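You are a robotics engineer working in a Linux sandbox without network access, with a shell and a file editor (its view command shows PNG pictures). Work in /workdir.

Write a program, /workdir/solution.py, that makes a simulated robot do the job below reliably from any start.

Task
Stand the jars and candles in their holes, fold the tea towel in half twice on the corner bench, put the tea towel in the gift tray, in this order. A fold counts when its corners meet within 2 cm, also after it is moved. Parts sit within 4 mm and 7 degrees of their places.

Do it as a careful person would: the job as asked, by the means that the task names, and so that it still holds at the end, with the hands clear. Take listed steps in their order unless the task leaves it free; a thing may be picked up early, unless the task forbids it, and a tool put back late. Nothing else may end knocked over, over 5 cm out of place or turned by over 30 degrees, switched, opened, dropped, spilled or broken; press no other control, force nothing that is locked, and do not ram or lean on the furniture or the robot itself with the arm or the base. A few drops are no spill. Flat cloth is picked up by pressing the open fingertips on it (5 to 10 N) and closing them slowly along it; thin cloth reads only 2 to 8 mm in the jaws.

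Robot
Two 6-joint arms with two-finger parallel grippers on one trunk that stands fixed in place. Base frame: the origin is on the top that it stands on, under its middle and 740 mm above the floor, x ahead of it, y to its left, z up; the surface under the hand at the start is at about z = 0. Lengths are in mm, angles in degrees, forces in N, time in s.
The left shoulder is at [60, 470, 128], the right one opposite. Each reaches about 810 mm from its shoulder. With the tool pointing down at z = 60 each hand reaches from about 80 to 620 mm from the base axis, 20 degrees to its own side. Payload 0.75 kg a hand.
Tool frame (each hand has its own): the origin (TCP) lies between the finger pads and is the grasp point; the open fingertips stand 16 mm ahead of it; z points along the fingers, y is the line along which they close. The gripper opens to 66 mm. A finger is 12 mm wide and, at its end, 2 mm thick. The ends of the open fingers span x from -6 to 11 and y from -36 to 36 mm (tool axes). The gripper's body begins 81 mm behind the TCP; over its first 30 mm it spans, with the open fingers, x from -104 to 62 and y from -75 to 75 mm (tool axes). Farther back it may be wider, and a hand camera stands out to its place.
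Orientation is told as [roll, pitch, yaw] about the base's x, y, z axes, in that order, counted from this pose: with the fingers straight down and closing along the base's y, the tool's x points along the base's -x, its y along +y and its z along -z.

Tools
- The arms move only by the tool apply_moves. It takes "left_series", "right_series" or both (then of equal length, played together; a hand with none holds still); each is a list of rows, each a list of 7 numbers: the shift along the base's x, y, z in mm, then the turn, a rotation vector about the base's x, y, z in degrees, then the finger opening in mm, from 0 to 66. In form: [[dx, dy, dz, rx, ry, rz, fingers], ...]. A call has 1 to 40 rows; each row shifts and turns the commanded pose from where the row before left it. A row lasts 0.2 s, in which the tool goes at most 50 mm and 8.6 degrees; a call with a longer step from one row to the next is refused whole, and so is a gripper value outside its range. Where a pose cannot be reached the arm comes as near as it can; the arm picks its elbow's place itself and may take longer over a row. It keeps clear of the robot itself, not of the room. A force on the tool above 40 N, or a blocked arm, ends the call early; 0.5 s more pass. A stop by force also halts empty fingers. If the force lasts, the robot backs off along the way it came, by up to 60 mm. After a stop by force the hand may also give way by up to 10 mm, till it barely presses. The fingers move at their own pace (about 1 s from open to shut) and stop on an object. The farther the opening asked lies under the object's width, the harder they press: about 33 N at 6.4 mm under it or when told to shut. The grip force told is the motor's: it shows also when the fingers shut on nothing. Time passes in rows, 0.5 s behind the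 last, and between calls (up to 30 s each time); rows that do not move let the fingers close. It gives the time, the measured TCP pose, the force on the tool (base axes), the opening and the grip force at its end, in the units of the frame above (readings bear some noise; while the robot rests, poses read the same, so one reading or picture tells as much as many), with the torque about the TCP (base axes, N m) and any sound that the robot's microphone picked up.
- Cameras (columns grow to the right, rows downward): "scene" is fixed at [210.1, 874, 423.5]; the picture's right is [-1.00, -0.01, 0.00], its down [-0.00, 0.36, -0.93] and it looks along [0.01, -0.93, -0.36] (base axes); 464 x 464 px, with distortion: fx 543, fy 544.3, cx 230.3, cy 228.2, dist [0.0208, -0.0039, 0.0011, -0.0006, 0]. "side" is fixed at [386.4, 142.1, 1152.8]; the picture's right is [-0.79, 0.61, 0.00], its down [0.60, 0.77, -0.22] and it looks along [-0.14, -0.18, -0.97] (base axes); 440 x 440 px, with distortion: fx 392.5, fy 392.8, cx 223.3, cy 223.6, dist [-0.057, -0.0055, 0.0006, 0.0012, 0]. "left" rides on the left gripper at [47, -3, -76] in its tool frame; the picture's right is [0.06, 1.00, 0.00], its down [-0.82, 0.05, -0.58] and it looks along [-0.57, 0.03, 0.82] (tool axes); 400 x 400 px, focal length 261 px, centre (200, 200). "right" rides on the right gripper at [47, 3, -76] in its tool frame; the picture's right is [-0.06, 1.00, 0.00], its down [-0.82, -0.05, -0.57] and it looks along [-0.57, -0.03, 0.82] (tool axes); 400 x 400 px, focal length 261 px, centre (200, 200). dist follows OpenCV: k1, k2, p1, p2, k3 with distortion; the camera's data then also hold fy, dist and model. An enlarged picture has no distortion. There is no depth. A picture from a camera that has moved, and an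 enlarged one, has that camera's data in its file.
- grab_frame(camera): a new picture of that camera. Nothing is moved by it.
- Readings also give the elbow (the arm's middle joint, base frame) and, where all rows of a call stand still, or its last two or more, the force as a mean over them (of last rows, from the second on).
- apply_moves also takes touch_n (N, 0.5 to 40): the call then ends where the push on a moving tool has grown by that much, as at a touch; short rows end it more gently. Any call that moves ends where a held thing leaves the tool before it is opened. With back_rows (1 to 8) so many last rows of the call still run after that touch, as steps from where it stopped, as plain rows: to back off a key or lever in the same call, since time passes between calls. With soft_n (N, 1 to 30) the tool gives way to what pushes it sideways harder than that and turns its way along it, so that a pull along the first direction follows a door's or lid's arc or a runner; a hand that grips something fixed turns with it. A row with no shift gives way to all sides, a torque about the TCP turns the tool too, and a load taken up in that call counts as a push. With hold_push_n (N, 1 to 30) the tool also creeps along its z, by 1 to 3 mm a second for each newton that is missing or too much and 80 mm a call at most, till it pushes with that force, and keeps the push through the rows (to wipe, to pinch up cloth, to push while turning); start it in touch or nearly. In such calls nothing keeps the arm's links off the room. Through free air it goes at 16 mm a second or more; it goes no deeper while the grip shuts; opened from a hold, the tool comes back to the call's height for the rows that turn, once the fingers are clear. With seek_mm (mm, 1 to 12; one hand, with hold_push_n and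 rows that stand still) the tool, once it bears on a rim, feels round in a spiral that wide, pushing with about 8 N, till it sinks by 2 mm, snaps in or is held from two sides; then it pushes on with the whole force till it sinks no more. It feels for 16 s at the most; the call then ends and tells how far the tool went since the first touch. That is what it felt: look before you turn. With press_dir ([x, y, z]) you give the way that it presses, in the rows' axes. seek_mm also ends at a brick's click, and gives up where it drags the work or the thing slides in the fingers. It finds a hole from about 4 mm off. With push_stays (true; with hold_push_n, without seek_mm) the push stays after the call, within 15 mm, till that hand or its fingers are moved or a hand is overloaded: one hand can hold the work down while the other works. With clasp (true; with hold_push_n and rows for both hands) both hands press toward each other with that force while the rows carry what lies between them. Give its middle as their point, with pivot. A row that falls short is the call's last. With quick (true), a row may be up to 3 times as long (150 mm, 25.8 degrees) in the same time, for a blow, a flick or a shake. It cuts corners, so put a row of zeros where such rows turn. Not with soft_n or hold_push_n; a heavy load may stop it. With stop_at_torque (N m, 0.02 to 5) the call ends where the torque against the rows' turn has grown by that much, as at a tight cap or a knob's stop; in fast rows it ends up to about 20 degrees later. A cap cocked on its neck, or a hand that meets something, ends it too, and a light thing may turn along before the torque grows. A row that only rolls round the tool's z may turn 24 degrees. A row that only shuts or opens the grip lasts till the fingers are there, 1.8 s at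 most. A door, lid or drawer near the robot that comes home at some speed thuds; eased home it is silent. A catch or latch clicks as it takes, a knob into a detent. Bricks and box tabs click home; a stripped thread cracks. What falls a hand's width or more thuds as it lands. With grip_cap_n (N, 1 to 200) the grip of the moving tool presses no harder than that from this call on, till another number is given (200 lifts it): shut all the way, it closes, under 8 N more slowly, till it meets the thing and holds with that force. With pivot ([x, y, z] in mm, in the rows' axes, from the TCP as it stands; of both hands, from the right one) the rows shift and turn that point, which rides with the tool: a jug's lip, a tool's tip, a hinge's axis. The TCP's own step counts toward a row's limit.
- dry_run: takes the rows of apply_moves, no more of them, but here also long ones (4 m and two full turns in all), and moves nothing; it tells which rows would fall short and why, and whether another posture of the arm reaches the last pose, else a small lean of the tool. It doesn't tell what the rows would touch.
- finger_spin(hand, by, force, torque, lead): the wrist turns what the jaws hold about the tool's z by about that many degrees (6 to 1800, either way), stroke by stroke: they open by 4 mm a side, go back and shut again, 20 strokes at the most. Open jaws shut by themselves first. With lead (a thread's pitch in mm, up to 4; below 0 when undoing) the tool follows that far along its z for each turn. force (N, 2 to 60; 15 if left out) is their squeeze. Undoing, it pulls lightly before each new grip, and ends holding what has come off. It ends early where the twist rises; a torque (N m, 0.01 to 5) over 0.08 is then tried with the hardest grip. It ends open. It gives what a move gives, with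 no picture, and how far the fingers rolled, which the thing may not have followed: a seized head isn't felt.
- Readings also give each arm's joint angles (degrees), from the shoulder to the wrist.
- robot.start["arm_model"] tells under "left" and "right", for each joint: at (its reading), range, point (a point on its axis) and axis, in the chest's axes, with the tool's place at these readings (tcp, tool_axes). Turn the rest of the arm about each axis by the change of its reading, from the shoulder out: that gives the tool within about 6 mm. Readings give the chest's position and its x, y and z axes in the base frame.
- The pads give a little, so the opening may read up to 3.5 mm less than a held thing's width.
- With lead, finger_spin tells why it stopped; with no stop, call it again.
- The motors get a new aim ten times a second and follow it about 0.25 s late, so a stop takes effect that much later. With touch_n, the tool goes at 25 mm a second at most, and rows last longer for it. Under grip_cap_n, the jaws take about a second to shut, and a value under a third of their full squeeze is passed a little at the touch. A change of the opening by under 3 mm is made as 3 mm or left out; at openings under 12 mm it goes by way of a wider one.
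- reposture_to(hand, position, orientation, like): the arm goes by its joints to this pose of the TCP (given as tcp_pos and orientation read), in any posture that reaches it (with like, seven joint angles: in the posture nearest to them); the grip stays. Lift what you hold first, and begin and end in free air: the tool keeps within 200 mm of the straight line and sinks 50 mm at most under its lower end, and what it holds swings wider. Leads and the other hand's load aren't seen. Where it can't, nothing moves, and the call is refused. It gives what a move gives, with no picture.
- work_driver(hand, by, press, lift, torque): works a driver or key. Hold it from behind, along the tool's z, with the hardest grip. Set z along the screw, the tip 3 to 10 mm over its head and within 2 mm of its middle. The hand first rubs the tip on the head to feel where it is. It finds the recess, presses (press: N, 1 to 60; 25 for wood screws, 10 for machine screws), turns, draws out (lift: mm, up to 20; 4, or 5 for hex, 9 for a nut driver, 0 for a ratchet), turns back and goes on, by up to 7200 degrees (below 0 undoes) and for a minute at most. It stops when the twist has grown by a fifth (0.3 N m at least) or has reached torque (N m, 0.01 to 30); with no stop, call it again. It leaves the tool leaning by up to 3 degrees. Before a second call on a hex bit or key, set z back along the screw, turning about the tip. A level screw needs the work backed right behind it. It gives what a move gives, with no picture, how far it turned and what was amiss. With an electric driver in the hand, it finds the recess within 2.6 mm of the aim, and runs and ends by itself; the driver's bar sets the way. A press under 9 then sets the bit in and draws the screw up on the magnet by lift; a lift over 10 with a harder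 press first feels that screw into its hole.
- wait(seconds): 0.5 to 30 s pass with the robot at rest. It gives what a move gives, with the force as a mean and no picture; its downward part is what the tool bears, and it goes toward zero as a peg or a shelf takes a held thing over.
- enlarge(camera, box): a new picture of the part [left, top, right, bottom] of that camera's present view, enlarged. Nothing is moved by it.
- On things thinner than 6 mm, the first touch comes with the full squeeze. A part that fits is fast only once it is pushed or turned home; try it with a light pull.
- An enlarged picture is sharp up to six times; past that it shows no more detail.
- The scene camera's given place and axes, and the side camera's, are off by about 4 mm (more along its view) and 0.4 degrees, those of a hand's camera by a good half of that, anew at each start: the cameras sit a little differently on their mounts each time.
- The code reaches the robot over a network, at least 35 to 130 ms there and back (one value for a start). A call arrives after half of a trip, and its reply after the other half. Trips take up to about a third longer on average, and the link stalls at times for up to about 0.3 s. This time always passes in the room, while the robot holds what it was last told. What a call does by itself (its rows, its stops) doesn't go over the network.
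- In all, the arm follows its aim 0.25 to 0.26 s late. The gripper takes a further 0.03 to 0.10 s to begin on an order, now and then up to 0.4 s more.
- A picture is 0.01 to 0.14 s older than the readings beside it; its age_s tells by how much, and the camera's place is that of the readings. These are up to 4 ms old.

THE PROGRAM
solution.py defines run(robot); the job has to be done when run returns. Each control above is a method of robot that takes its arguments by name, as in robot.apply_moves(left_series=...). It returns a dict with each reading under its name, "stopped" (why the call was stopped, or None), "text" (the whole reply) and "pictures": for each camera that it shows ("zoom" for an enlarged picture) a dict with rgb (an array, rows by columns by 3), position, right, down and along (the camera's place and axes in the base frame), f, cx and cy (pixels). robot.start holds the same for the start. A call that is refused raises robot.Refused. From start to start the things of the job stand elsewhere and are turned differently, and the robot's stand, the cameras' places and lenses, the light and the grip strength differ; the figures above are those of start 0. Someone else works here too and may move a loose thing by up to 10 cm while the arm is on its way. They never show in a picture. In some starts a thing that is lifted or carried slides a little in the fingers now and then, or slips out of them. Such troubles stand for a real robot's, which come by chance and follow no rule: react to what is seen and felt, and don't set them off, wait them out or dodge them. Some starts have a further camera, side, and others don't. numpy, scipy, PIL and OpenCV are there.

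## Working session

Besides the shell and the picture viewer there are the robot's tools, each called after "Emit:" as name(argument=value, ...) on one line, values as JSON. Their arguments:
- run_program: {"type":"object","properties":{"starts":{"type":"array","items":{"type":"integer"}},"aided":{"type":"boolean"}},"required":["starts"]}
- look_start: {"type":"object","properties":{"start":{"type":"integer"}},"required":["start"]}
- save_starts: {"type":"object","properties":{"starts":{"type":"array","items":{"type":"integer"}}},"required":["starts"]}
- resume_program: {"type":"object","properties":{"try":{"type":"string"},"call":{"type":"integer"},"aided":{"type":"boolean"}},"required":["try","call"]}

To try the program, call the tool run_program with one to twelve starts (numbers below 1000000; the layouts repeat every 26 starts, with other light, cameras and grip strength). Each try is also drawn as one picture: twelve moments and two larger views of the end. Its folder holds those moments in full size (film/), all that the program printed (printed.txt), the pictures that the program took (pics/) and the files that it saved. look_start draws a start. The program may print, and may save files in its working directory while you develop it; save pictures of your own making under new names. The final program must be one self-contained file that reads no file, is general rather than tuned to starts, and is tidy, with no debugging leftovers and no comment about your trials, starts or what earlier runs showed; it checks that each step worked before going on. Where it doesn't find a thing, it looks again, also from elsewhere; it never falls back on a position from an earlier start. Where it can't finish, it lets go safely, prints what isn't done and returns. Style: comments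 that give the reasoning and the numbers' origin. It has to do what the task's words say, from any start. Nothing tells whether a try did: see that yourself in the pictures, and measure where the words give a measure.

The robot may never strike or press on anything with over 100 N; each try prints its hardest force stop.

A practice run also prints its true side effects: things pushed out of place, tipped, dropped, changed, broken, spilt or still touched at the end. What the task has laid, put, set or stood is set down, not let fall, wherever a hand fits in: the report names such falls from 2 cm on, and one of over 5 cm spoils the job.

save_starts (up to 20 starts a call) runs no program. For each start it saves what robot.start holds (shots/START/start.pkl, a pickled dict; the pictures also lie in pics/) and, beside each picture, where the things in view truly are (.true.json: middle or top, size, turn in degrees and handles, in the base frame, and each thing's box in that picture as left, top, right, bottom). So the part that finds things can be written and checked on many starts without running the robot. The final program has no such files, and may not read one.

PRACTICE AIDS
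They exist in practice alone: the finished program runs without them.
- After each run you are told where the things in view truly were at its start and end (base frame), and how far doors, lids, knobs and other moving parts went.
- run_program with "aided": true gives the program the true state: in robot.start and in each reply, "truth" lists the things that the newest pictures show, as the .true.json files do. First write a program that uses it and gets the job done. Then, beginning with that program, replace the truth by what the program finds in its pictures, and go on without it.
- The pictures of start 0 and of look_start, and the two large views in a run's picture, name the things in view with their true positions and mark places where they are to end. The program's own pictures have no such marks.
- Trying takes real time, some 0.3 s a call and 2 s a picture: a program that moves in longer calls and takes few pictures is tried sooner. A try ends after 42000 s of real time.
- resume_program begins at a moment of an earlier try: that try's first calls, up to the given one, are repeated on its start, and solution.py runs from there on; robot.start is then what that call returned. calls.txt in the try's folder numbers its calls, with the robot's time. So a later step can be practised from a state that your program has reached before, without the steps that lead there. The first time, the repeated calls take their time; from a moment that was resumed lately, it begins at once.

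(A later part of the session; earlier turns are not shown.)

View /workdir/viz/a.png

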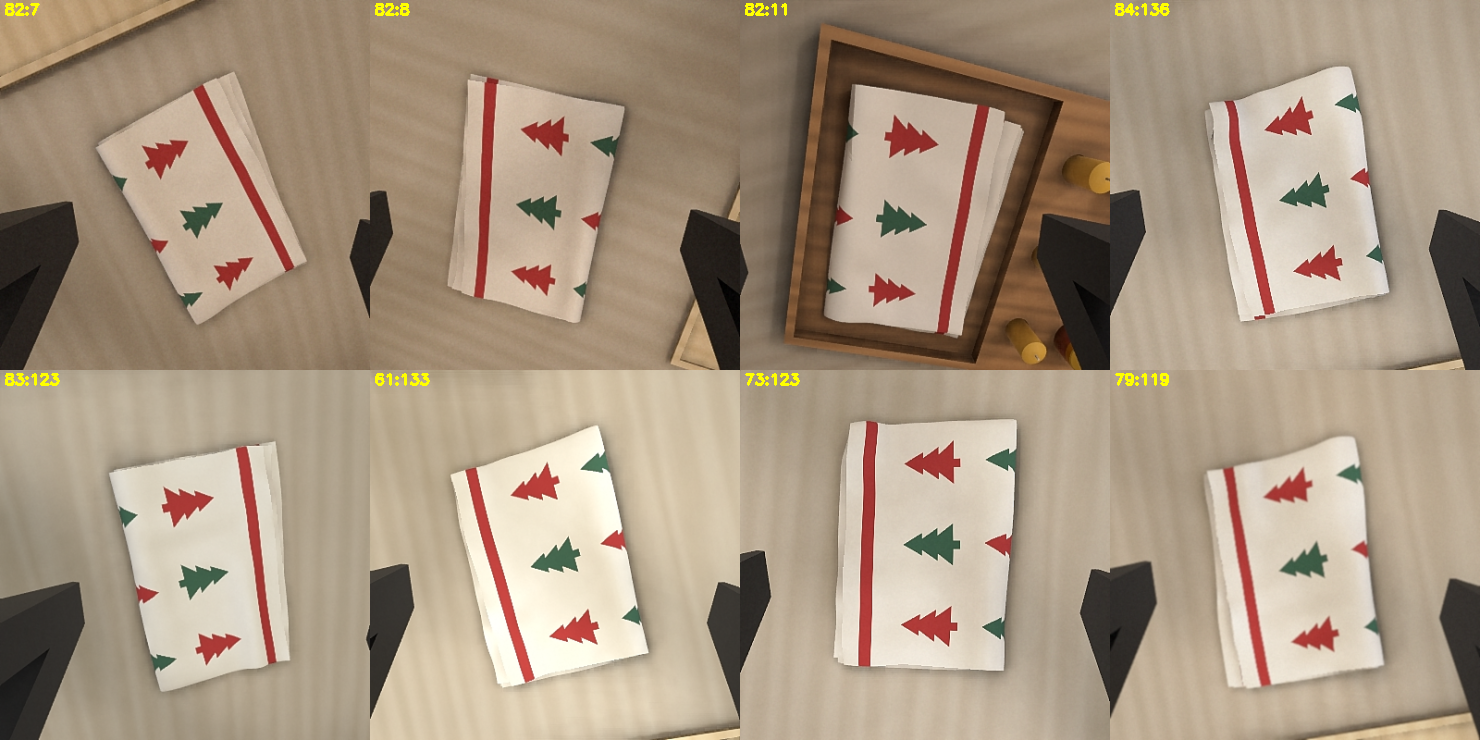

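```bash
cd /workdir && wc -l src/* && cat src/85_fold*
```

```text
   170 src/10_core.py
    39 src/15_bias.py
   212 src/20_motion.py
   226 src/30_picture.py
   176 src/40_tray.py
   129 src/45_eyes.py
    46 src/50_survey.py
    61 src/52_tray_move.py
   213 src/55_parts_sight.py
   351 src/60_parts.py
   315 src/70_cloth_sight.py
    54 src/72_stack_sight.py
   140 src/75_site.py
   431 src/80_spread.py
   233 src/85_fold.py
   160 src/88_stow.py
    66 src/90_run.py
  3022 total


# ---------------------------------------------------------------- folding

# Half the size of the towel after one fold and after two: across the stripes, and along them.
HALF_SIZE, QUARTER_SIZE = vec(WIDTH / 2, LENGTH / 4), vec(WIDTH / 4, LENGTH / 4)


class Flap:
    """The hands' poses for the second fold, which turns the near side of the half over to the far one.

    `place` tells where the cloth lies that is so far along from the crease and across from the near
    edge; `angle` points across; `shifts` tell how far beside that each hand sees it. The fingers are
    rolled toward the cloth that hangs from them."""

    # How far along, and how deep, each hand holds the edge.
    GRIPS = {LEFT: (165, 28), RIGHT: (9, 20)}

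    def __init__(self, place, angle, shifts=None):
        self.angle = angle
        self.place = lambda hand, along, across: place(along, across) + (shifts[hand] if shifts else 0)

    def right(self, along, across, height, roll, lean=25):
        return tipped(RIGHT, self.place(RIGHT, along, across) + height * UP, self.angle, roll, [lean])

    def under(self, along, across, height=4, opening=66, roll=55):
        """The left hand with one finger under the edge."""
        return tipped(LEFT, self.place(LEFT, along, across) + height * UP, self.angle, roll, [25], opening)

    def swung(self, angle, height=None, beyond=0, opening=0):
        """Both hands with the edge swung over by that angle. The cloth's bend takes 14 mm off the way."""
        poses = {}
        # The left hand stands up early on the way, or its wrist would pass through the straight posture.
        for hand, first_roll, leans in ((LEFT, 45, (25, 14, 18, 30)), (RIGHT, 10, (25, 28, 32, 35))):
            along, depth = self.GRIPS[hand]
            start, end = self.place(hand, along, depth), self.place(hand, along, WIDTH - depth)
            out, up, _ = toward(angle)
            place = start + (1 - out) / 2 * (end - start) + (beyond - 14 * angle / 180) * toward(self.angle)
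            poses[hand] = tipped(hand, place + (height or 10 + 0.4 * up * norm(end - start)) * UP, self.angle,
                                 np.interp(angle, (0, 90, 180), (first_roll, 0, -32)),
                                 np.interp(angle, (0, 30, 75, 180), leans) + np.arange(0, 19, 2), opening)
        return poses

    def raised_edge(self):
        """The right hand holding the edge up, and the left one about to reach under it."""
        return {RIGHT: self.right(17, 24, 33, -15, 30), LEFT: self.under(50, -10)}

    def key_steps(self):
        return [{RIGHT: self.right(9, 2, 2, 5, 15)}, self.raised_edge(), {LEFT: self.under(165, 28, opening=50)},
                *map(self.swung, (15, 30, 45, 90)), self.swung(180, 11), self.swung(180, 12, 35, 20)]


class Folder(Spreader):
    """Folds the flat towel twice."""

    def stretch(self, spots, by):
        """Presses the two hands on these spots and moves them apart by that much, as measured."""
        out = {hand: unit(spots[hand] - spots[OTHER[hand]]) for hand in HANDS}
        if not self.press_on({hand: [spots[hand], spots[hand] + by / 2 * out[hand]] for hand in HANDS}, 5):
            return
        goals = {hand: self.tip(hand) @ out[hand] + by / 2 for hand in HANDS}
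        for _ in range(4):
            left = {hand: max(goals[hand] - self.tip(hand) @ out[hand], 0) for hand in HANDS}
            if sum(left.values()) < 1:
                break
            self.body.shift({hand: left[hand] * out[hand] for hand in HANDS}, rows=3, hold_push_n=5)
        self.lift_off(HANDS)

    def unshear(self, layers):
        """Takes out the shear by which the towel's ends would miss each other; gives its layers, or None.

        The weave keeps a shear even as it hangs. A pull along the shorter diagonal undoes it
        between the fingers; the first 4 mm of the pull spring back. The aim lies 8 mm to the side that
        makes up for the longer way which the outer layer has to go round the second fold."""
        shear = lambda: np.radians(np.mean([layer.shear for layer in layers.values()]))
        first, far = shear(), max(min(layer.own[:, 0].max() for layer in layers.values()) - 15, 212)
        for _ in range(3):
            miss = first * LENGTH + (shear() - first) * (far - 20) + 8
            if abs(miss) < 6:
                break
            us = {LEFT: 20, RIGHT: far} if miss > 0 else {LEFT: far, RIGHT: 20}
            self.stretch({hand: layers[hand].at(us[hand], 115 * SIDE[hand]) for hand in HANDS}, 4 + 0.85 * abs(miss))
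            if not (layers := self.flat_layers(self.look())):
                break
        return layers

    def fold_across(self, layers):
        """The first fold: hangs the towel from its middle line and lays it down away from the robot; gives its middle.

        The far half, with the kink left from spreading, comes to lie below."""
        edges = {hand: layers[hand].at(LENGTH / 2 + 1, SIDE[hand] * WIDTH / 2) for hand in HANDS}
        ways = lambda: {hand: self.edge_grips(edges[hand], -SIDE[hand] * layers[hand].v) for hand in HANDS}
        above = {hand: lifted(path[0], 90) for hand, path in self.site.best_ways(ways(), PINCH)[0].items()}
        shifts = self.sight(above, layers, edges)
        edges = {hand: edges[hand] + shifts[hand] for hand in HANDS}
        if not (poses := self.take_up(ways(), again=0)):
            raise Slip
        ridge, across = (edges[LEFT] + edges[RIGHT]) / 2, unit(edges[LEFT] - edges[RIGHT])
        spans = {hand: (0, (place + axes @ TIP - ridge) @ across + SIDE[hand]) for hand, (place, axes) in poses.items()}
        start = (ridge - self.lane_middle) @ toward(self.lane_angle)
        pose = lambda place, roll=0: self.facing_poses(place, self.lane_angle, spans, roll)
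        # The hems meet the bench at a height of 182, on a gentle slope, so that even curled corners trail
        # and do not tuck under. The fingers end tipped toward the cloth, so that the ridge is laid flat too.
        laying = lambda middle: [pose(middle + along * toward(self.lane_angle) + height * UP, roll) for along, height, roll in (
            (-190, 215, 0), (-188, 192, 0), (-140, 177, 0), (-95, 158, 0), (-62, 137, 0), (-30, 108, 0),
            (15, 62, 0), (50, 30, -20), (80, 14, -45), (103, 36, -45))]
        middles = [self.in_lane(along, across) for along in range(-45, 46, 10) for across in range(-24, 25, 6)]
        costs = self.site.crowding(middles, self.lane_angle + 90, HALF_SIZE + [6, 10]) + [
            0.01 * norm(middle - self.in_lane(-10, 0)) for middle in middles]
        middle = cheapest(middles, costs, lambda middle: self.site.lack(laying(middle)[:1] + laying(middle)[-3:], 24))
        steps = laying(middle)
        self.carry([pose(self.in_lane(start, 0, 150)), pose(self.in_lane(start, 0, 215)), steps[0]], speed=110, rest=4)
        self.carry(steps[1:-1], speed=100)
        self.body.fingers(HANDS, [24])
        self.carry([steps[-1], pose(middle + 103 * toward(self.lane_angle) + 100 * UP, -10)], speed=100)
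        return middle

    def measure_half(self, middle, angle):
        """The half that should lie there, with its open end to the left of `angle`."""
        picture = self.look_over(LEFT, rectangle(middle, angle, HALF_SIZE + 20, 3))
        cloth = Cloth([picture], 4.0)
        top = top_layer(cloth, toward(angle - 90))
        return top and Half(top, cloth)

    def measure_quarter(self, middle, angle, hand=LEFT, height=6.0):
        """The folded towel that should lie there, with its open end to the left of `angle`."""
        picture = self.look_over(hand, rectangle(middle, angle, QUARTER_SIZE + 30, 3))
        cloth = Cloth([picture], height)
        return Quarter(cloth, angle) if cloth.mask.any() else None

    def slide_to(self, half, start, goal, handles):
        """Presses both hands on the folded towel and draws it from one pose to another."""
        way = self.site.way_for(half, start, goal, handles)
        # The fingers part a little as they go, which keeps the cloth between them taut.
        return self.drag({hand: [middle + turn_z(angle) @ (handle + 5 * i / len(way) * unit(handle)) + 3 * UP
                                 for i, (middle, angle) in enumerate(way)] for hand, handle in handles.items()},
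                         vec([wrap(angle - start[1]) for _, angle in way]))

    def flap_lack(self, middle, angle):
        """How far the hands fall short of making the second fold on a half that lies so."""
        def place(along, across):
            return middle + turn_z(angle) @ vec(vec(across, along) - HALF_SIZE, 0)

        return self.site.lack(Flap(place, angle).key_steps(), 40)

    def turn_half(self, half):
        """Turns the half so that a stripe faces the robot, at a place where the hands can fold it; gives it, or None."""
        poses = [(vec(x, y, 0), angle) for x in range(270, 371, 10) for y in range(-20, 221, 10) for angle in range(-30, 31, 5)]
        costs = [self.site.crowding(middle, angle, HALF_SIZE + [0, 15]) + 0.03 * abs(angle - 5) + 0.01 * norm(middle - [315, 60, 0])
                 for middle, angle in poses]
        goal = cheapest(poses, costs, lambda pose: max(self.flap_lack(pose[0], pose[1] + off) for off in (-6, 6)))
        # At these corners the fingers pull most of the cloth after them, and push little ahead.
        handles = {hand: SIDE[hand] * vec(100, 62, 0) for hand in HANDS}
        for _ in range(3):
            start = half.middle, half.angle
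            half = self.measure_half(*(goal if self.slide_to(HALF_SIZE, start, goal, handles) else start))
            if not half or self.flap_lack(half.middle, half.angle) < 4:
                return half
        return None

    def fold_once(self, strict):
        """Spreads the towel and folds it in half; gives the half, or None. If `strict`, it has to leave a margin."""
        layers = self.unshear(self.spread())
        half = layers and self.measure_half(self.fold_across(layers), self.lane_angle + 90)
        return None if half and strict and not half.true else half

    def sweep(self, poses, opening, inward):
        """Grips an edge: one finger stays on the cloth while the other sweeps in along the bench."""
        self.touch_down(poses, opening, 6)
        openings = [*range(opening, 11, -4), 0]
        rows = [vec(inward * (before - after) / 2, 0, 0, 0, after).tolist() for before, after in zip(openings, openings[1:])]
        if self.body.apply({hand: rows for hand in poses}, hold_push_n=6):
            self.body.fingers(poses, [0, 0])
        if self.empty(poses):
            raise Slip

    def fold_over(self, half, roll):
        """The second fold: takes the near edge at both ends and turns it over.

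        The right hand sweeps the edge up at the crease, where the layers are one. That opens
        the way for a finger of the left hand, which runs along under both layers to the corner."""
        body, top = self.body, half.top
        layers = dict.fromkeys(HANDS, top)
        shifts = self.sight(Flap(half.at, half.angle).swung(90, 90), layers,
                            {hand: half.at(along, depth) for hand, (along, depth) in Flap.GRIPS.items()})
        flap = Flap(half.at, half.angle, shifts)
        self.sweep({RIGHT: flap.right(9, 2, 2, roll, 15)}, 40, top.v)
        poses = flap.raised_edge()
        self.carry([{RIGHT: poses[RIGHT]}], speed=80)
        # Wide open, the upper finger comes down well above the raised edge and beyond it.
        body.travel({LEFT: flap.under(100, -20, 50)}, opening=66, height=100)
        self.come_down({LEFT: poses[LEFT]})
        self.carry([{LEFT: flap.under(50, 30)}], speed=60)
        self.carry([{LEFT: flap.under(110, 30), RIGHT: flap.right(9, 20, 20, 10)}], speed=60, rest=0)
        self.carry([{LEFT: flap.under(165, 28)}], speed=60)
        for opening, roll in ((53, 55), (40, 53), (30, 50), (20, 47), (12, 45), (0, 45)):
            self.carry([{LEFT: flap.under(165, 28, 5, opening, roll)}], opening=opening, rest=0)
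        body.fingers([LEFT], [0, 0])
        if self.empty(HANDS):
            raise Slip
        self.carry([flap.swung(angle) for angle in range(15, 91, 15)], speed=100, rest=2)
        views = self.views()
        near_side = [flap.place(LEFT, *spot) for spot in product(range(90, 190, 4), range(0, 80, 4))]
        if views[LEFT].at(views[LEFT].ink, np.array(near_side)).mean() > 0.03:
            # The lower layer has stayed behind, so the upper one is laid back on it.
            self.carry([flap.swung(60), flap.swung(30), flap.swung(0, 8)], speed=100)
            self.carry([flap.swung(0, 8, 0, 24)], opening=24)
            self.carry([flap.swung(0, 8, -40, 24), flap.swung(0, 70, -45, 24)], speed=50)
            raise Slip
        # Lifting the edge drags the far side by up to 25 mm, so the landing is aimed anew.
        far_side = {hand: half.at(along, WIDTH - depth) for hand, (along, depth) in Flap.GRIPS.items()}
        seen = self.shifts_seen(views, layers, far_side, 30)
        flap = Flap(half.at, half.angle, {hand: shifts[hand] if seen[hand] is None else seen[hand] for hand in HANDS})
        self.carry([flap.swung(angle) for angle in range(105, 151, 15)], speed=100, rest=0)
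        self.carry([flap.swung(165), flap.swung(180, 11)], speed=60)
        self.carry([flap.swung(180, 11, 0, 20)], opening=20)
        self.carry([flap.swung(180, 12, 35, 20), flap.swung(180, 70, 40, 20)], speed=50)

    def fold_again(self, half):
        """Makes the second fold, as long as there is a neat half to make it on; gives the result, or None."""
        # Two layers call for a roll of 5 degrees in the sweep, but the hand's true roll is only known to 3 or 4.
        for roll in (5, 8, 3, 10):
            if half and half.neat and self.flap_lack(half.middle, half.angle) >= 4:
                half = self.turn_half(half)
            if not (half and half.neat):
                break
            try:
                self.fold_over(half, roll)
                return self.measure_quarter(half.at(LENGTH / 4, 3 * WIDTH / 4), half.angle)
            except Slip:
                self.set_down()
                half = self.measure_half(half.middle, half.angle)
        return None
```

```bash
cd /workdir && cat src/72_stack_sight* src/90_run*
```

```text
# ---------------------------------------------------------------- measuring the folded towel

class Half:
    """The towel folded once: its top layer, counted from the open end, and the outline of both layers.

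    A layer that ends short may be hidden, but it makes the outline larger than that of a neat half."""

    def __init__(self, top, cloth):
        def beyond(starts, way):
            return float(np.median([cloth.reach(start, way) for start in starts]))

        def stripe(side):
            rays = top.at(np.arange(20, 60, 5)[:, None], side * np.arange(100, 134, 0.5))
            return [ray[(cloth.at(cloth.red, ray) > 0.5).argmax()] for ray in rays]

        self.top, self.middle, self.angle = top, top.at(LENGTH / 4, 0), top.angle + 90
        # For each side (the sign of v): the outline's u at the open end and at the crease, and its v at the corner.
        vs = {side: side * np.arange(90, 121, 5) for side in (1, -1)}
        end = {side: 30 - beyond(top.at(30, vs[side]), -top.u) for side in vs}
        self.crease = {side: 160 + beyond(top.at(160, vs[side]), top.u) for side in vs}
        edge = {side: side * (100 + beyond(top.at(np.arange(15, 50, 5), side * 100), side * top.v)) for side in vs}
        self.drift = (edge[1] + edge[-1]) / 2
        # By how much the layers miss each other at the worse corner; the crease's bulge adds 3 mm to the length.
        # An outline that is too short tells only of a ripple or a curl.
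        self.miss = np.hypot(edge[1] - edge[-1] - WIDTH, 2 * max(0, *(self.crease[side] - end[side] - LENGTH / 2 - 3 for side in vs)))
        self.neat = len(top.own) >= 8 and self.miss < 22
        # A lower layer that stands out shows as a wider hem. On the far side, the second fold adds to that.
        self.offset = beyond(stripe(1), top.v) - beyond(stripe(-1), -top.v)
        self.true = self.miss < 17 and -10 < self.offset < 5.5 and min(self.crease[side] - end[side] for side in vs) > 188

    def at(self, along, across):
        """The place so far from the crease and from the near side, midway between the layers."""
        share = along / (LENGTH / 2 - 30)
        return self.top.at(self.crease[-1] + share * (31 - self.crease[-1]), across - WIDTH / 2 + share * self.drift)


class Quarter:
    """The towel folded twice, as the rectangle round its outline; its open end lies to the left of `angle`."""

    def __init__(self, cloth, near_angle):
        middle, size, angle = cv2.minAreaRect(cloth.rim[:, :2].astype(np.float32))
        quarters = round((near_angle - angle) / 90)
        self.cloth, self.middle, self.angle = cloth, vec(middle, 0), angle + 90 * quarters
        self.width, self.length = size[::-1] if quarters % 2 else size
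        self.fill = cloth.mask.sum() / (self.width * self.length)
        inward, left = toward(self.angle + 90), toward(self.angle + 180)
        # The middle of the end that has the creases, and the corner where they meet the second fold.
        self.crease = self.middle - cloth.reach(self.middle, -inward) * inward
        side = self.crease + 15 * inward + cloth.reach(self.crease + 15 * inward, left) * left
        self.corner = side + (25 - cloth.reach(side + 25 * inward - 12 * left, -inward)) * inward
        # Layers that miss each other by 2 cm make the outline 1 cm larger than that of a neat towel.
        self.neat = abs(self.width - 142) < 13 and abs(self.length - 201) < 14 and self.fill > 0.85


# ---------------------------------------------------------------- the job

class Job:
    """The job's steps."""

    def __init__(self, robot):
        self.body = Body(robot)
        self.eyes = Eyes(self.body)
        self.towel = Packer(self.body, self.eyes)
        self.goods = Goods(self.body, self.eyes, self.towel.site)
        self.tray_home = None

    def make_room(self):
        """Finds tray, board and parts; draws the tray aside, for room to fold in, and the towel off the tray."""
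        body, eyes, towel, site = self.body, self.eyes, self.towel, self.towel.site
        survey_arms(body, eyes)
        picture = self.goods.view(*BOARD_VIEWS[0])
        site.notice(picture)
        site.loose_parts = standing_parts(picture)
        towel.choose_lane()
        self.tray_home = eyes.tray.pose.copy()
        # Turning the towel after its first fold takes a gap of some 420 mm between board and tray.
        draw_tray_aside(body, eyes, min(-200, site.board_edge - 420))
        cloth = towel.clear_tray()
        self.goods.choose_handover(lambda points: np.minimum(towel.room(points), cloth.distance(points)))

    def put_tray_back(self):
        if self.tray_home is not None:
            pull_tray(self.body, self.eyes, lambda tray: norm((tray.pose - self.tray_home)[:2]))

    def tidy_up(self):
        """Draws the tray back to where it stood, and sees that all is still in it."""
        self.put_tray_back()
        self.goods.stand_all()
        self.towel.measure_in_bay()
        self.body.park()

    def let_go_safely(self):
        """Lowers whatever the hands hold till it bears on something, and takes them out of the way."""
        body = self.body
        for hand, arm in body.arm.items():
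            if arm.asked_opening == 0 and arm.opening > 12:
                body.move(hand, on_bench(arm.place), touch_n=8)
        self.towel.set_down()
        self.put_tray_back()
        body.park()


def run(robot):
    job = Job(robot)
    steps = [("make room on the bench", job.make_room),
             ("stand the jars and candles in their holes", job.goods.stand_all),
             ("fold the tea towel twice and put it in the tray", job.towel.fold_and_stow),
             ("put the tray back and check it", job.tidy_up)]
    try:
        while steps:
            steps[0][1]()
            steps.pop(0)
    except (Trouble, Slip, robot.Refused) as trouble:
        print(f"Stopped: {trouble}. Not done: {'; '.join(name for name, _ in steps)}.")
        try:
            job.let_go_safely()
        except (Trouble, robot.Refused) as further:
            print(f"The hands could not be taken out of the way: {further}.")
```

```bash
cd /workdir && cat src/80_spread* 
```

```text
# ---------------------------------------------------------------- handling cloth

# A grip sits this far inside a long edge, on the stripe.
GRIP_INSET = 21.0
# This opening gathers the top layer alone.
PINCH = 44


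def tipped(hand, place, angle, roll=0.0, leans=range(15, 75, 3), opening=0, side=None):
    """The fingertips at `place`, closing along `angle` and tipped that way by `roll`.

    They lean to the right of it (`side` 1, as suits the left hand) or to the left by the first of
    `leans` that is within reach. With an `opening`, the place is that of the lower fingertip."""
    def leaning(lean):
        axes = turn(-roll * toward(angle + 90)) @ tool_axes(angle - 90 * (side or SIDE[hand]), lean)
        return tip_at(place + np.sign(opening * axes[2, 1]) * (opening / 2 + 1) * axes[:, 1], axes)

    return max(map(leaning, leans), key=lambda pose: min(joint_margin(hand, *pose), 2))


class ClothHands:
    """Looks at the towel, and presses, drags, pinches and carries it."""

    def __init__(self, body, eyes):
        self.body, self.eyes, self.site = body, eyes, Site(eyes)
        self.lane_middle, self.lane_angle, self.lane_gap = vec(320, 30, 0), 0.0, 0.0
        self.has_hung = False
        self.chance = np.random.default_rng(0)

    def tip(self, hand):
        place, axes = self.body.arm[hand].pose
        return place + axes @ TIP

    def in_lane(self, along, across, height=0.0):
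        return self.lane_middle + turn_z(self.lane_angle) @ vec(along, across, height)

    def look(self, height=2.0):
        """The whole towel, seen by both hands from above the lane, or from elsewhere if need be."""
        pictures = []
        for x, y in ((0, 0), (70, 0), (0, 130), (0, -130), (-70, 0), (0, -280)):
            middle = self.lane_middle + [x, y, 0]
            self.body.travel({hand: looking_at(hand, middle + [-60, 130 * SIDE[hand], 380],
                                               middle + [80, 50 * SIDE[hand], 0], 180 - 15 * SIDE[hand])
                              for hand in HANDS}, opening=66)
            pictures += [self.eyes.look(hand) for hand in HANDS]
            for picture in pictures[-2:]:
                self.site.notice(picture)
            cloth = Cloth(pictures, height)
            if cloth.whole:
                return Cloth(pictures + [self.eyes.look(hand, cloth.rim[::20], 50) for hand in HANDS], height)
        raise Trouble("the tea towel is not to be seen")

    def look_over(self, hand, points):
        """An enlarged picture of these points from above."""
        middle = np.mean(points, axis=0)
        poses = [looking_at(hand, middle + back * toward(heading(SHOULDER[hand] - middle)) + height * UP, middle, facing)
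                 for facing in range(0, 360, 15) for back, height in ((30, 330), (50, 390), (110, 400))]
        pose = max(poses, key=lambda pose: 20 * min(joint_margin(hand, *pose) - 3, 0) + 40 * -pose[1][2, 2]
                   + min(self.eyes.room_in_view(hand, pose, points), 25) - 0.05 * abs(joints(hand, *pose)[5]))
        self.body.travel({hand: pose, OTHER[hand]: parked(OTHER[hand])}, opening=66)
        return self.eyes.look(hand, points, 15)

    def view(self, hand):
        return Cloth([self.eyes.look(hand)], 3.0)

    def views(self):
        return {hand: self.view(hand) for hand in HANDS}

    def shifts_seen(self, views, layers, places, within):
        """How far each hand sees the towel lie beside its layer, at its place; None where it cannot tell."""
        return {hand: layers[hand].shift_at(places[hand], views[hand].trees(), within) for hand in views}

    def sight(self, poses, layers, places):
        """The shifts as seen from these poses close above the towel.

        From the height of an overview the two hands disagree by up to 10 mm."""
        self.body.travel(poses, opening=66, height=120)
        shifts = self.shifts_seen(self.views(), layers, places, 16)
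        if any(shift is None for shift in shifts.values()):
            raise Slip
        return shifts

    def touch_down(self, poses, opening, push, rows=3):
        """Sets the fingertips on the cloth from above, in one steady descent so that both bear."""
        body = self.body
        for hand in HANDS:
            if hand not in poses and body.arm[hand].place[2] > 100 and abs(body.arm[hand].place[1]) < 300:
                body.park([hand])
        body.travel({hand: lifted(pose, 50) for hand, pose in poses.items()}, opening=opening, height=120)
        body.follow({hand: [lifted(pose, 16)] for hand, pose in poses.items()}, speed=100)
        body.follow({hand: [lifted(pose, -1)] for hand, pose in poses.items()}, speed=40, bearing=True)
        body.fingers(poses, [opening] * rows, hold_push_n=push)

    def come_down(self, poses):
        """Brings the hands exactly to these poses just above the bench."""
        self.carry([{hand: lifted(pose, 14) for hand, pose in poses.items()}])
        self.body.settle(poses, speed=60)

    def lift_off(self, hands, by=50):
        # A push leaves the command some 20 mm below the fingertips.
        self.body.shift({hand: (by + 20) * UP for hand in hands}, rows=4)

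    def glide(self, paths, step=14.0, **options):
        """Shifts and turns the commands as they stand, level, by the steps between the given poses."""
        rows = {hand: [] for hand in paths}
        for k in range(1, len(next(iter(paths.values())))):
            moves = {hand: vec(on_bench(path[k][0] - path[k - 1][0]), rotvec(path[k][1] @ path[k - 1][1].T))
                     for hand, path in paths.items()}
            count = int(max(max(norm(move[:3]) / step, norm(move[3:]) / 6) for move in moves.values())) + 1
            for hand, move in moves.items():
                rows[hand] += [vec(move / count, self.body.arm[hand].asked_opening).tolist()] * count
        return self.body.apply(rows, **options)

    def press_on(self, tracks, push, turned=0.0):
        """Presses shut fingertips on the first of each hand's places; gives poses for them all, or None.

        `turned` tells how far the cloth has turned at each. The fingers follow that as far as they can,
        or they would twist a ripple into it."""
        ways = {hand: [(0.5 * lean + 0.1 * abs(wrap(yaw - heading(track[0] - SHOULDER[hand]))) + 30 * (1 - share),
                        [tip_at(place, tool_axes(along, lean)) for place, along in zip(track, yaw + share * turned * np.ones(len(track)))])
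                       for yaw, lean, share in product(range(0, 360, 30), (0, 15, 30), (1, 0.5, 0) if np.any(turned) else [1])]
                for hand, track in tracks.items()}
        paths, short = self.site.best_ways(ways, 0)
        if short > 4:
            return None
        self.touch_down({hand: path[0] for hand, path in paths.items()}, 0, push, rows=2)
        return paths

    def drag(self, tracks, turned=0.0, push=3):
        """Draws the cloth along each hand's list of places; says whether they were within reach."""
        if paths := self.press_on(tracks, push, turned):
            self.glide(paths, hold_push_n=push)
            self.lift_off(paths)
        return bool(paths)

    def pinch(self, poses, push):
        """Gathers a ridge of cloth in each hand; steps of 4 mm make the jaws shut evenly."""
        self.touch_down(poses, PINCH, push)
        if self.body.fingers(poses, [*range(PINCH - 4, 11, -4), 0], hold_push_n=push):
            self.body.fingers(poses, [0, 0])

    def empty(self, hands):
        """Those of the hands that hold no cloth: a doubled layer reads 2 mm or more."""
        return [hand for hand in hands if self.body.arm[hand].opening < 1.3]

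    def take_up(self, ways, again=2):
        """Pinches the cloth in the best of these ways and lifts it a little; gives the poses, or None.

        A pinch comes up empty where only one fingertip bears, so it is tried again, tilted either way."""
        paths, short = self.site.best_ways(ways, PINCH)
        if short > 4:
            return None
        poses = {hand: path[0] for hand, path in paths.items()}
        self.pinch(poses, 8)
        for tilt in (0.8, -0.8)[:again]:
            if empty := self.empty(poses):
                self.let_go(empty)
                self.pinch({hand: (poses[hand][0], poses[hand][1] @ turn([tilt, 0, 0])) for hand in empty}, 10)
        if self.empty(poses):
            self.let_go(list(poses))
            return None
        self.lift_off(poses, 30)
        return poses

    def let_go(self, hands):
        self.body.fingers(hands, [PINCH])
        self.lift_off(hands)

    @staticmethod
    def edge_grips(edge, inward):
        """Ways to pinch up a ridge that ends at this place of a long edge: best on the stripe."""
        return [(abs(lean - 12) + 3 * deeper, [tip_at(edge + (GRIP_INSET + deeper) * inward, tool_axes(heading(inward), lean))])
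                for lean in range(-12, 46, 6) for deeper in (0, 7, 14, 21)]

    @staticmethod
    def held_span(hand, pose, edge):
        """How far beside the towel's middle line a hand has to stay for the ridge to be just taut."""
        return SIDE[hand] * (WIDTH / 2 + 1 - norm(on_bench(pose[0] + pose[1] @ TIP - edge)))

    def facing_poses(self, middle, angle, spans, roll=0.0):
        """Both hands facing each other about `middle`, leaning in as little as their reach allows.

        `spans` gives each fingertip's place along and across `angle`; `roll` tips the fingers along it."""
        return {hand: tipped(hand, middle + turn_z(angle) @ vec(spans[hand], 0), angle, roll) for hand in HANDS}

    def holding(self):
        return [hand for hand in HANDS if self.body.arm[hand].asked_opening == 0 and not self.empty([hand])]

    def carry(self, steps, **options):
        """Takes the hands through these sets of poses; raises Slip unless they arrive with what they held."""
        holding = [] if "opening" in options else self.holding()
        stopped = self.body.follow({hand: [poses[hand] for poses in steps] for hand in steps[0]}, **options)
        if holding and (stopped or self.empty(holding)
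                        or any(norm(self.body.arm[hand].place - pose[0]) > 30 for hand, pose in steps[-1].items())):
            raise Slip

    def set_down(self):
        """Lets go of the towel; if it hangs from a hand, that lays it along the lane first."""
        arms, holding = self.body.arm, self.holding()
        if holding and (middle := np.mean([self.tip(hand) for hand in holding], axis=0))[2] > 60:
            if len(holding) < 2:
                self.body.park([OTHER[holding[0]]], opening=66)
            ways = [self.in_lane(-100, 0, middle[2]) - middle, self.in_lane(100, 0, 15) - middle]
            self.body.follow({hand: [within_reach(hand, arms[hand].place + way, arms[hand].axes) for way in ways]
                              for hand in holding}, speed=120)
        self.let_go([hand for hand in HANDS if hand in holding or self.tip(hand)[2] < 100] or HANDS)


# ---------------------------------------------------------------- spreading the towel out

def end_pairs(corners, outward):
    """Pairs of open corners that belong to one end, the left hand's first; the best toward `outward` first."""
    pairs = []
    for one, other in product(corners, corners):
        way, between = unit(one.way() + other.way()), other.at(0) - one.at(0)
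        if (one.side > other.side and one.way() @ other.way() > 0.4 and abs(between @ way) < 90
                and 40 < between @ np.cross(UP, way) < WIDTH and one.merit + other.merit > 110):
            pairs.append((one, other) if between[1] < 0 else (other, one))
    return sorted(pairs, key=lambda pair: -sum(corner.merit + corner.at(0) @ outward for corner in pair))


class Spreader(ClothHands):
    """Draws the heap apart till one end lies open, hangs the towel from that end and lays it out.

    Where they can, the fingers press on a single layer: a fold that is pressed stays as a kink."""

    def room(self, points):
        """How far places on the bench lie from anything that a fingertip could strike."""
        return np.min([self.site.gap(points)] + [np.linalg.norm((points - part.foot)[..., :2], axis=-1) - 25
                                                 for part in self.site.loose_parts], axis=0)

    def press_spot(self, cloth, corners, direction):
        """The free spot farthest toward `direction`: at an open corner, or else on a stripe, or else any."""
        def merit(corner):
            # A square fold looks like a corner, but has no opposite one that is of the same hand.
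            opposite = any(other.side == corner.side and norm(other.at(0) - corner.at(0)) > 170 for other in corners)
            return corner.at(16) @ direction + 20 * opposite + 0.08 * corner.at(0)[0]

        outermost = (cloth.rim @ direction).max()
        outer = [corner for corner in corners
                 if corner.square and corner.at(0) @ direction > outermost - 50 and self.room(corner.at(16)) > 22]
        if outer:
            return max(outer, key=merit).at(16, 1)
        inside = distance_to(~cloth.mask) > 10
        spots = raised(cloth.plan.xy[inside], 0)
        return spots[(spots @ direction + 30 * cloth.stripes()[inside] + 20 * np.minimum(self.room(spots) - 28, 0)).argmax()]

    def track(self, start, goal):
        """A way for a fingertip from `start` to `goal` that bends round what is in between."""
        points, ways = np.linspace(start, goal, 13), np.array([toward(angle) for angle in range(0, 360, 20)])
        for _ in range(60):
            points[1:-1] += (points[:-2] + points[2:] - 2 * points[1:-1]) / 4
            for point in points[1:]:
                if (lack := 36 - self.room(point)) > 0:
                    point += lack * ways[self.room(point + 5 * ways).argmax()]
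        return list(points)

    def far_left(self):
        """Where the heap's left corner is to go: the far left corner of the lane, or a free spot near it."""
        spots = np.array([self.in_lane(along, across) for along in range(170, 50, -10) for across in range(110, 0, -5)])
        return spots[(np.linalg.norm(spots - spots[0], axis=1) + 5 * np.maximum(36 - self.room(spots), 0)).argmin()]

    def pull_apart(self, cloth, corners):
        """Pulls the heap's two ends apart along a diagonal of the lane, to 390 of their 430 mm.

        While the right end lies on the tray, the left one goes first, which thins the heap out."""
        axis = unit(cloth.farthest_from(cloth.middle) - cloth.middle)
        axis = axis * np.sign(axis @ toward(50)) if cloth.span > 280 else toward(90)
        spots = {hand: self.press_spot(cloth, corners, SIDE[hand] * axis) for hand in HANDS}
        tail = norm(cloth.rim[(cloth.rim @ axis).argmin()] - spots[RIGHT])
        goal = self.far_left()
        left = {LEFT: self.track(spots[LEFT], goal)}
        right = {RIGHT: self.track(spots[RIGHT], goal - (390 - max(tail - 25, 0)) * toward(self.lane_angle + 27))}
        return self.first_drag([left | right, left, right] if tail < 50 or cloth.span > 280 else [left, left | right])

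    def first_drag(self, choices):
        """Makes the first of these drags that is within reach and long enough to change something."""
        return any(self.drag(tracks) for tracks in choices if max(norm(way[-1] - way[0]) for way in tracks.values()) > 35)

    def widen(self, pair):
        """Draws the longer stripe of an end away from the shorter one, which comes free by that."""
        short, long = sorted(pair, key=lambda corner: corner.length)
        spot, out = long.at(20 if long.square else max(80, long.start + 20), 1), -long.side * np.cross(UP, long.way())
        goal = spot + (205 - (spot - short.at(20)) @ out) * out
        hands = sorted(HANDS, key=lambda hand: norm(goal - SHOULDER[hand]))
        return any(self.drag({hand: self.track(spot, goal)}) for hand in hands)

    def hang_out(self, pair):
        """Hangs the towel from a ridge near one end, so that it falls open, and lays it along the lane.

        Says whether it got hold of it."""
        grips, edges, ways = {}, {}, {}
        for hand, corner in zip(HANDS, pair):
            grips[hand] = max(min(corner.length - 25, 75.0), corner.start + 20, 30.0)
            edges[hand] = corner.at(grips[hand], -STRIPE_INSET)
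            ways[hand] = self.edge_grips(edges[hand], corner.side * np.cross(UP, corner.way(grips[hand])))
        if not (poses := self.take_up(ways)):
            return False
        grip = np.mean(list(grips.values()))
        spans = {hand: (grip - grips[hand], self.held_span(hand, poses[hand], edges[hand])) for hand in HANDS}
        hang, first, last = LENGTH - grip, -210, 190 - np.ptp(list(grips.values())) / 2
        pose = lambda along, height: self.facing_poses(self.in_lane(along, 0, height), self.lane_angle, spans)
        self.carry([pose(0, 0.7 * hang), pose(first, hang + 25)], speed=140, rest=4)
        # The hands go farther than the towel is long, so that its hem trails and does not tuck under.
        self.carry([pose(first + share * (last - first), 4 + height * hang)
                    for share, height in ((0, 0.98), (0.2, 0.88), (0.45, 0.6), (0.75, 0.27), (1, 0.02))], speed=120)
        self.let_go(HANDS)
        self.has_hung = True
        return True

    def shake_out(self, cloth, corners):
        """Hangs the towel from one spot at its rim and lays it down anew along the lane's diagonal."""
        for angle in self.chance.permutation(range(0, 360, 45)):
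            spot = self.press_spot(cloth, corners, toward(angle))
            inward = unit(cloth.middle - spot)
            ways = [(lean, [tip_at(spot + 20 * inward, tool_axes(heading(inward) + side, lean))])
                    for side in (90, -90) for lean in (0, 15, 30)]
            if self.take_up({LEFT: ways}):
                start, goal = self.in_lane(-150, -50), self.far_left()
                self.carry([{LEFT: tipped(LEFT, place, heading(place - SHOULDER[LEFT]) + 90)}
                            for place in (self.in_lane(0, 0, 300), start + 430 * UP, goal + 10 * UP)], speed=140)
                self.let_go([LEFT])
                return True
        return False

    def flat_side(self, hand, pictures):
        """The towel as this hand sees it, counted from its near end, if the hand's side of it lies flat.

        The far end may be folded over, as long as that leaves the middle free for a pinch."""
        cloth, side = Cloth([picture for picture in pictures if picture.hand == hand]), SIDE[hand]
        found = top_layer(cloth, toward(self.lane_angle))
        if found is None or len(found.own) < 6 or abs(wrap(found.angle - self.lane_angle)) > 18:
            return None
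        # A wavy hem may keep the first column of trees from being found.
        for layer in (found, found.counted_from(TREE_COLUMNS[0] - TREE_COLUMNS[1])):
            ends = [cloth.reach(layer.at(20, side * v), -layer.u) - 20 for v in (32, 100)]
            length = 230 + cloth.reach(layer.at(230, side * 100), layer.u)
            us = np.arange(20, 221, 5)
            hem = cloth.at(cloth.mask, layer.at(us, side * (WIDTH / 2 - 8)))
            stripe = cloth.at(grow(cloth.red, 2), layer.at(us, side * (WIDTH / 2 - STRIPE_INSET)))
            if (np.abs(ends).max() < 11 and length > 290 and min(hem.mean(), stripe.mean()) > 0.88
                    and TREE_COLUMNS[2] <= layer.own[:, 0].max() <= TREE_COLUMNS[-1]):
                layer.ear = 25 * np.sqrt(2) - cloth.reach(layer.at(25, side * (WIDTH / 2 - 25)), unit(side * layer.v - layer.u))
                return layer
        return None

    def flat_layers(self, cloth):
        """The flat towel as each hand sees it, or None."""
        layers = {hand: self.flat_side(hand, cloth.pictures) for hand in HANDS}
        return layers if all(layers.values()) else None

    def open_ear(self, hand, layer):
        """Takes this hand's near corner, which is turned up, by its tip and bends it the other way.

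        Merely pressed flat, it would spring up again. Says whether there was a tip to take."""
        side, body = SIDE[hand], self.body
        corner, inward = on_bench(layer.at(0, side * WIDTH / 2)), unit(layer.u - side * layer.v)
        # A dog-ear stands on a line 14 mm in from the corner. The tip is carried in over the towel,
        # pointing backward, so that the cloth leaves the jaws in a sharp bend.
        steps = ((14, 50, 0), (14, 7, 0), (40, 50, 20), (100, 65, 50), (155, 30, 50), (100, 65, 50), (35, 45, 50), (8, 18, 50))
        ways = [(abs(lean), [tipped(hand, corner + along * inward + height * UP, heading(inward), roll, [lean], 0, facing)
                             for along, height, roll in steps]) for lean in range(-20, 21, 10) for facing in (1, -1)]
        paths, short = self.site.best_ways({hand: ways}, 44)
        if short > 4:
            return False
        above, grip, *bend = paths[hand]
        body.travel({hand: above, OTHER[hand]: parked(OTHER[hand])}, opening=PINCH, height=100)
        body.settle({hand: grip}, speed=60)
        body.fingers([hand], [0, 0])
        if held := body.arm[hand].opening > 0.6:
            body.follow({hand: bend}, speed=80)
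        body.fingers([hand], [24])
        body.move(hand, body.arm[hand].place + 60 * UP - 15 * inward)
        return held

    def choose_lane(self):
        self.lane_middle, self.lane_angle, self.lane_gap = self.site.lane()

    def survey(self):
        cloth = self.look()
        self.choose_lane()
        return cloth

    def clear_tray(self):
        """Draws the towel off the tray's holes if it lies on or near them; gives it as last seen."""
        for _ in range(5):
            cloth = self.survey()
            holes = np.array([self.eyes.tray.to_base(at, 0) for _, at in HOLES])
            if cloth.distance(holes).min() > 42:
                return cloth
            corners = open_corners(cloth)
            nearest_hole = holes[cloth.distance(holes).argmin()]
            if not self.first_drag([
                    {LEFT: self.track(self.press_spot(cloth, corners, toward(90)), self.far_left())},
                    {RIGHT: self.track(self.press_spot(cloth, corners, unit(nearest_hole - cloth.middle)), self.in_lane(0, 10))}]):
                self.shake_out(cloth, corners)
        raise Trouble("the tea towel cannot be taken off the tray")

    def spread(self):
        """Works on the towel till it lies flat in the lane, face up; gives its layers.

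        A corner that the heap has bent under would stay so in the folds. Hung from its near end,
        the towel turns over, end for end; that corner then stands up and can be mended."""
        far_end_bent, widened, pulls, mends = False, False, 0, 0
        for rounds_left in range(16, 0, -1):
            cloth = self.survey()
            layers = self.flat_layers(cloth)
            face_down = layers and not layers[LEFT].face_up(cloth)
            if face_down:
                hand = max(HANDS, key=lambda hand: layers[hand].ear)
                mends += 1
                if layers[hand].ear > 3.5 * mends and mends < 4 and self.open_ear(hand, layers[hand]):
                    continue
            elif layers and (rounds_left < 7 or not far_end_bent and all(layer.ear < 18 for layer in layers.values())):
                return layers
            # The end by which the towel has hung lies at the far side, folded over.
            corners, outward = open_corners(cloth), toward(0) * (-0.3 if self.has_hung else 0.05)
            pairs = end_pairs(corners, outward) if cloth.span > 290 else []
            narrow = pairs and norm(pairs[0][0].at(40) - pairs[0][1].at(40)) < 150
            if widened := narrow and not widened and self.widen(pairs[0]):
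                pulls = 0
            elif hung := next(filter(self.hang_out, pairs[:2]), None):
                far_end_bent, pulls, mends = not face_down and not all(corner.square for corner in hung), 0, 0
            elif pulls < 3 and self.pull_apart(cloth, corners):
                pulls += 1
            else:
                pulls = 0
                self.shake_out(cloth, corners)
        raise Trouble("the tea towel cannot be spread out")
```

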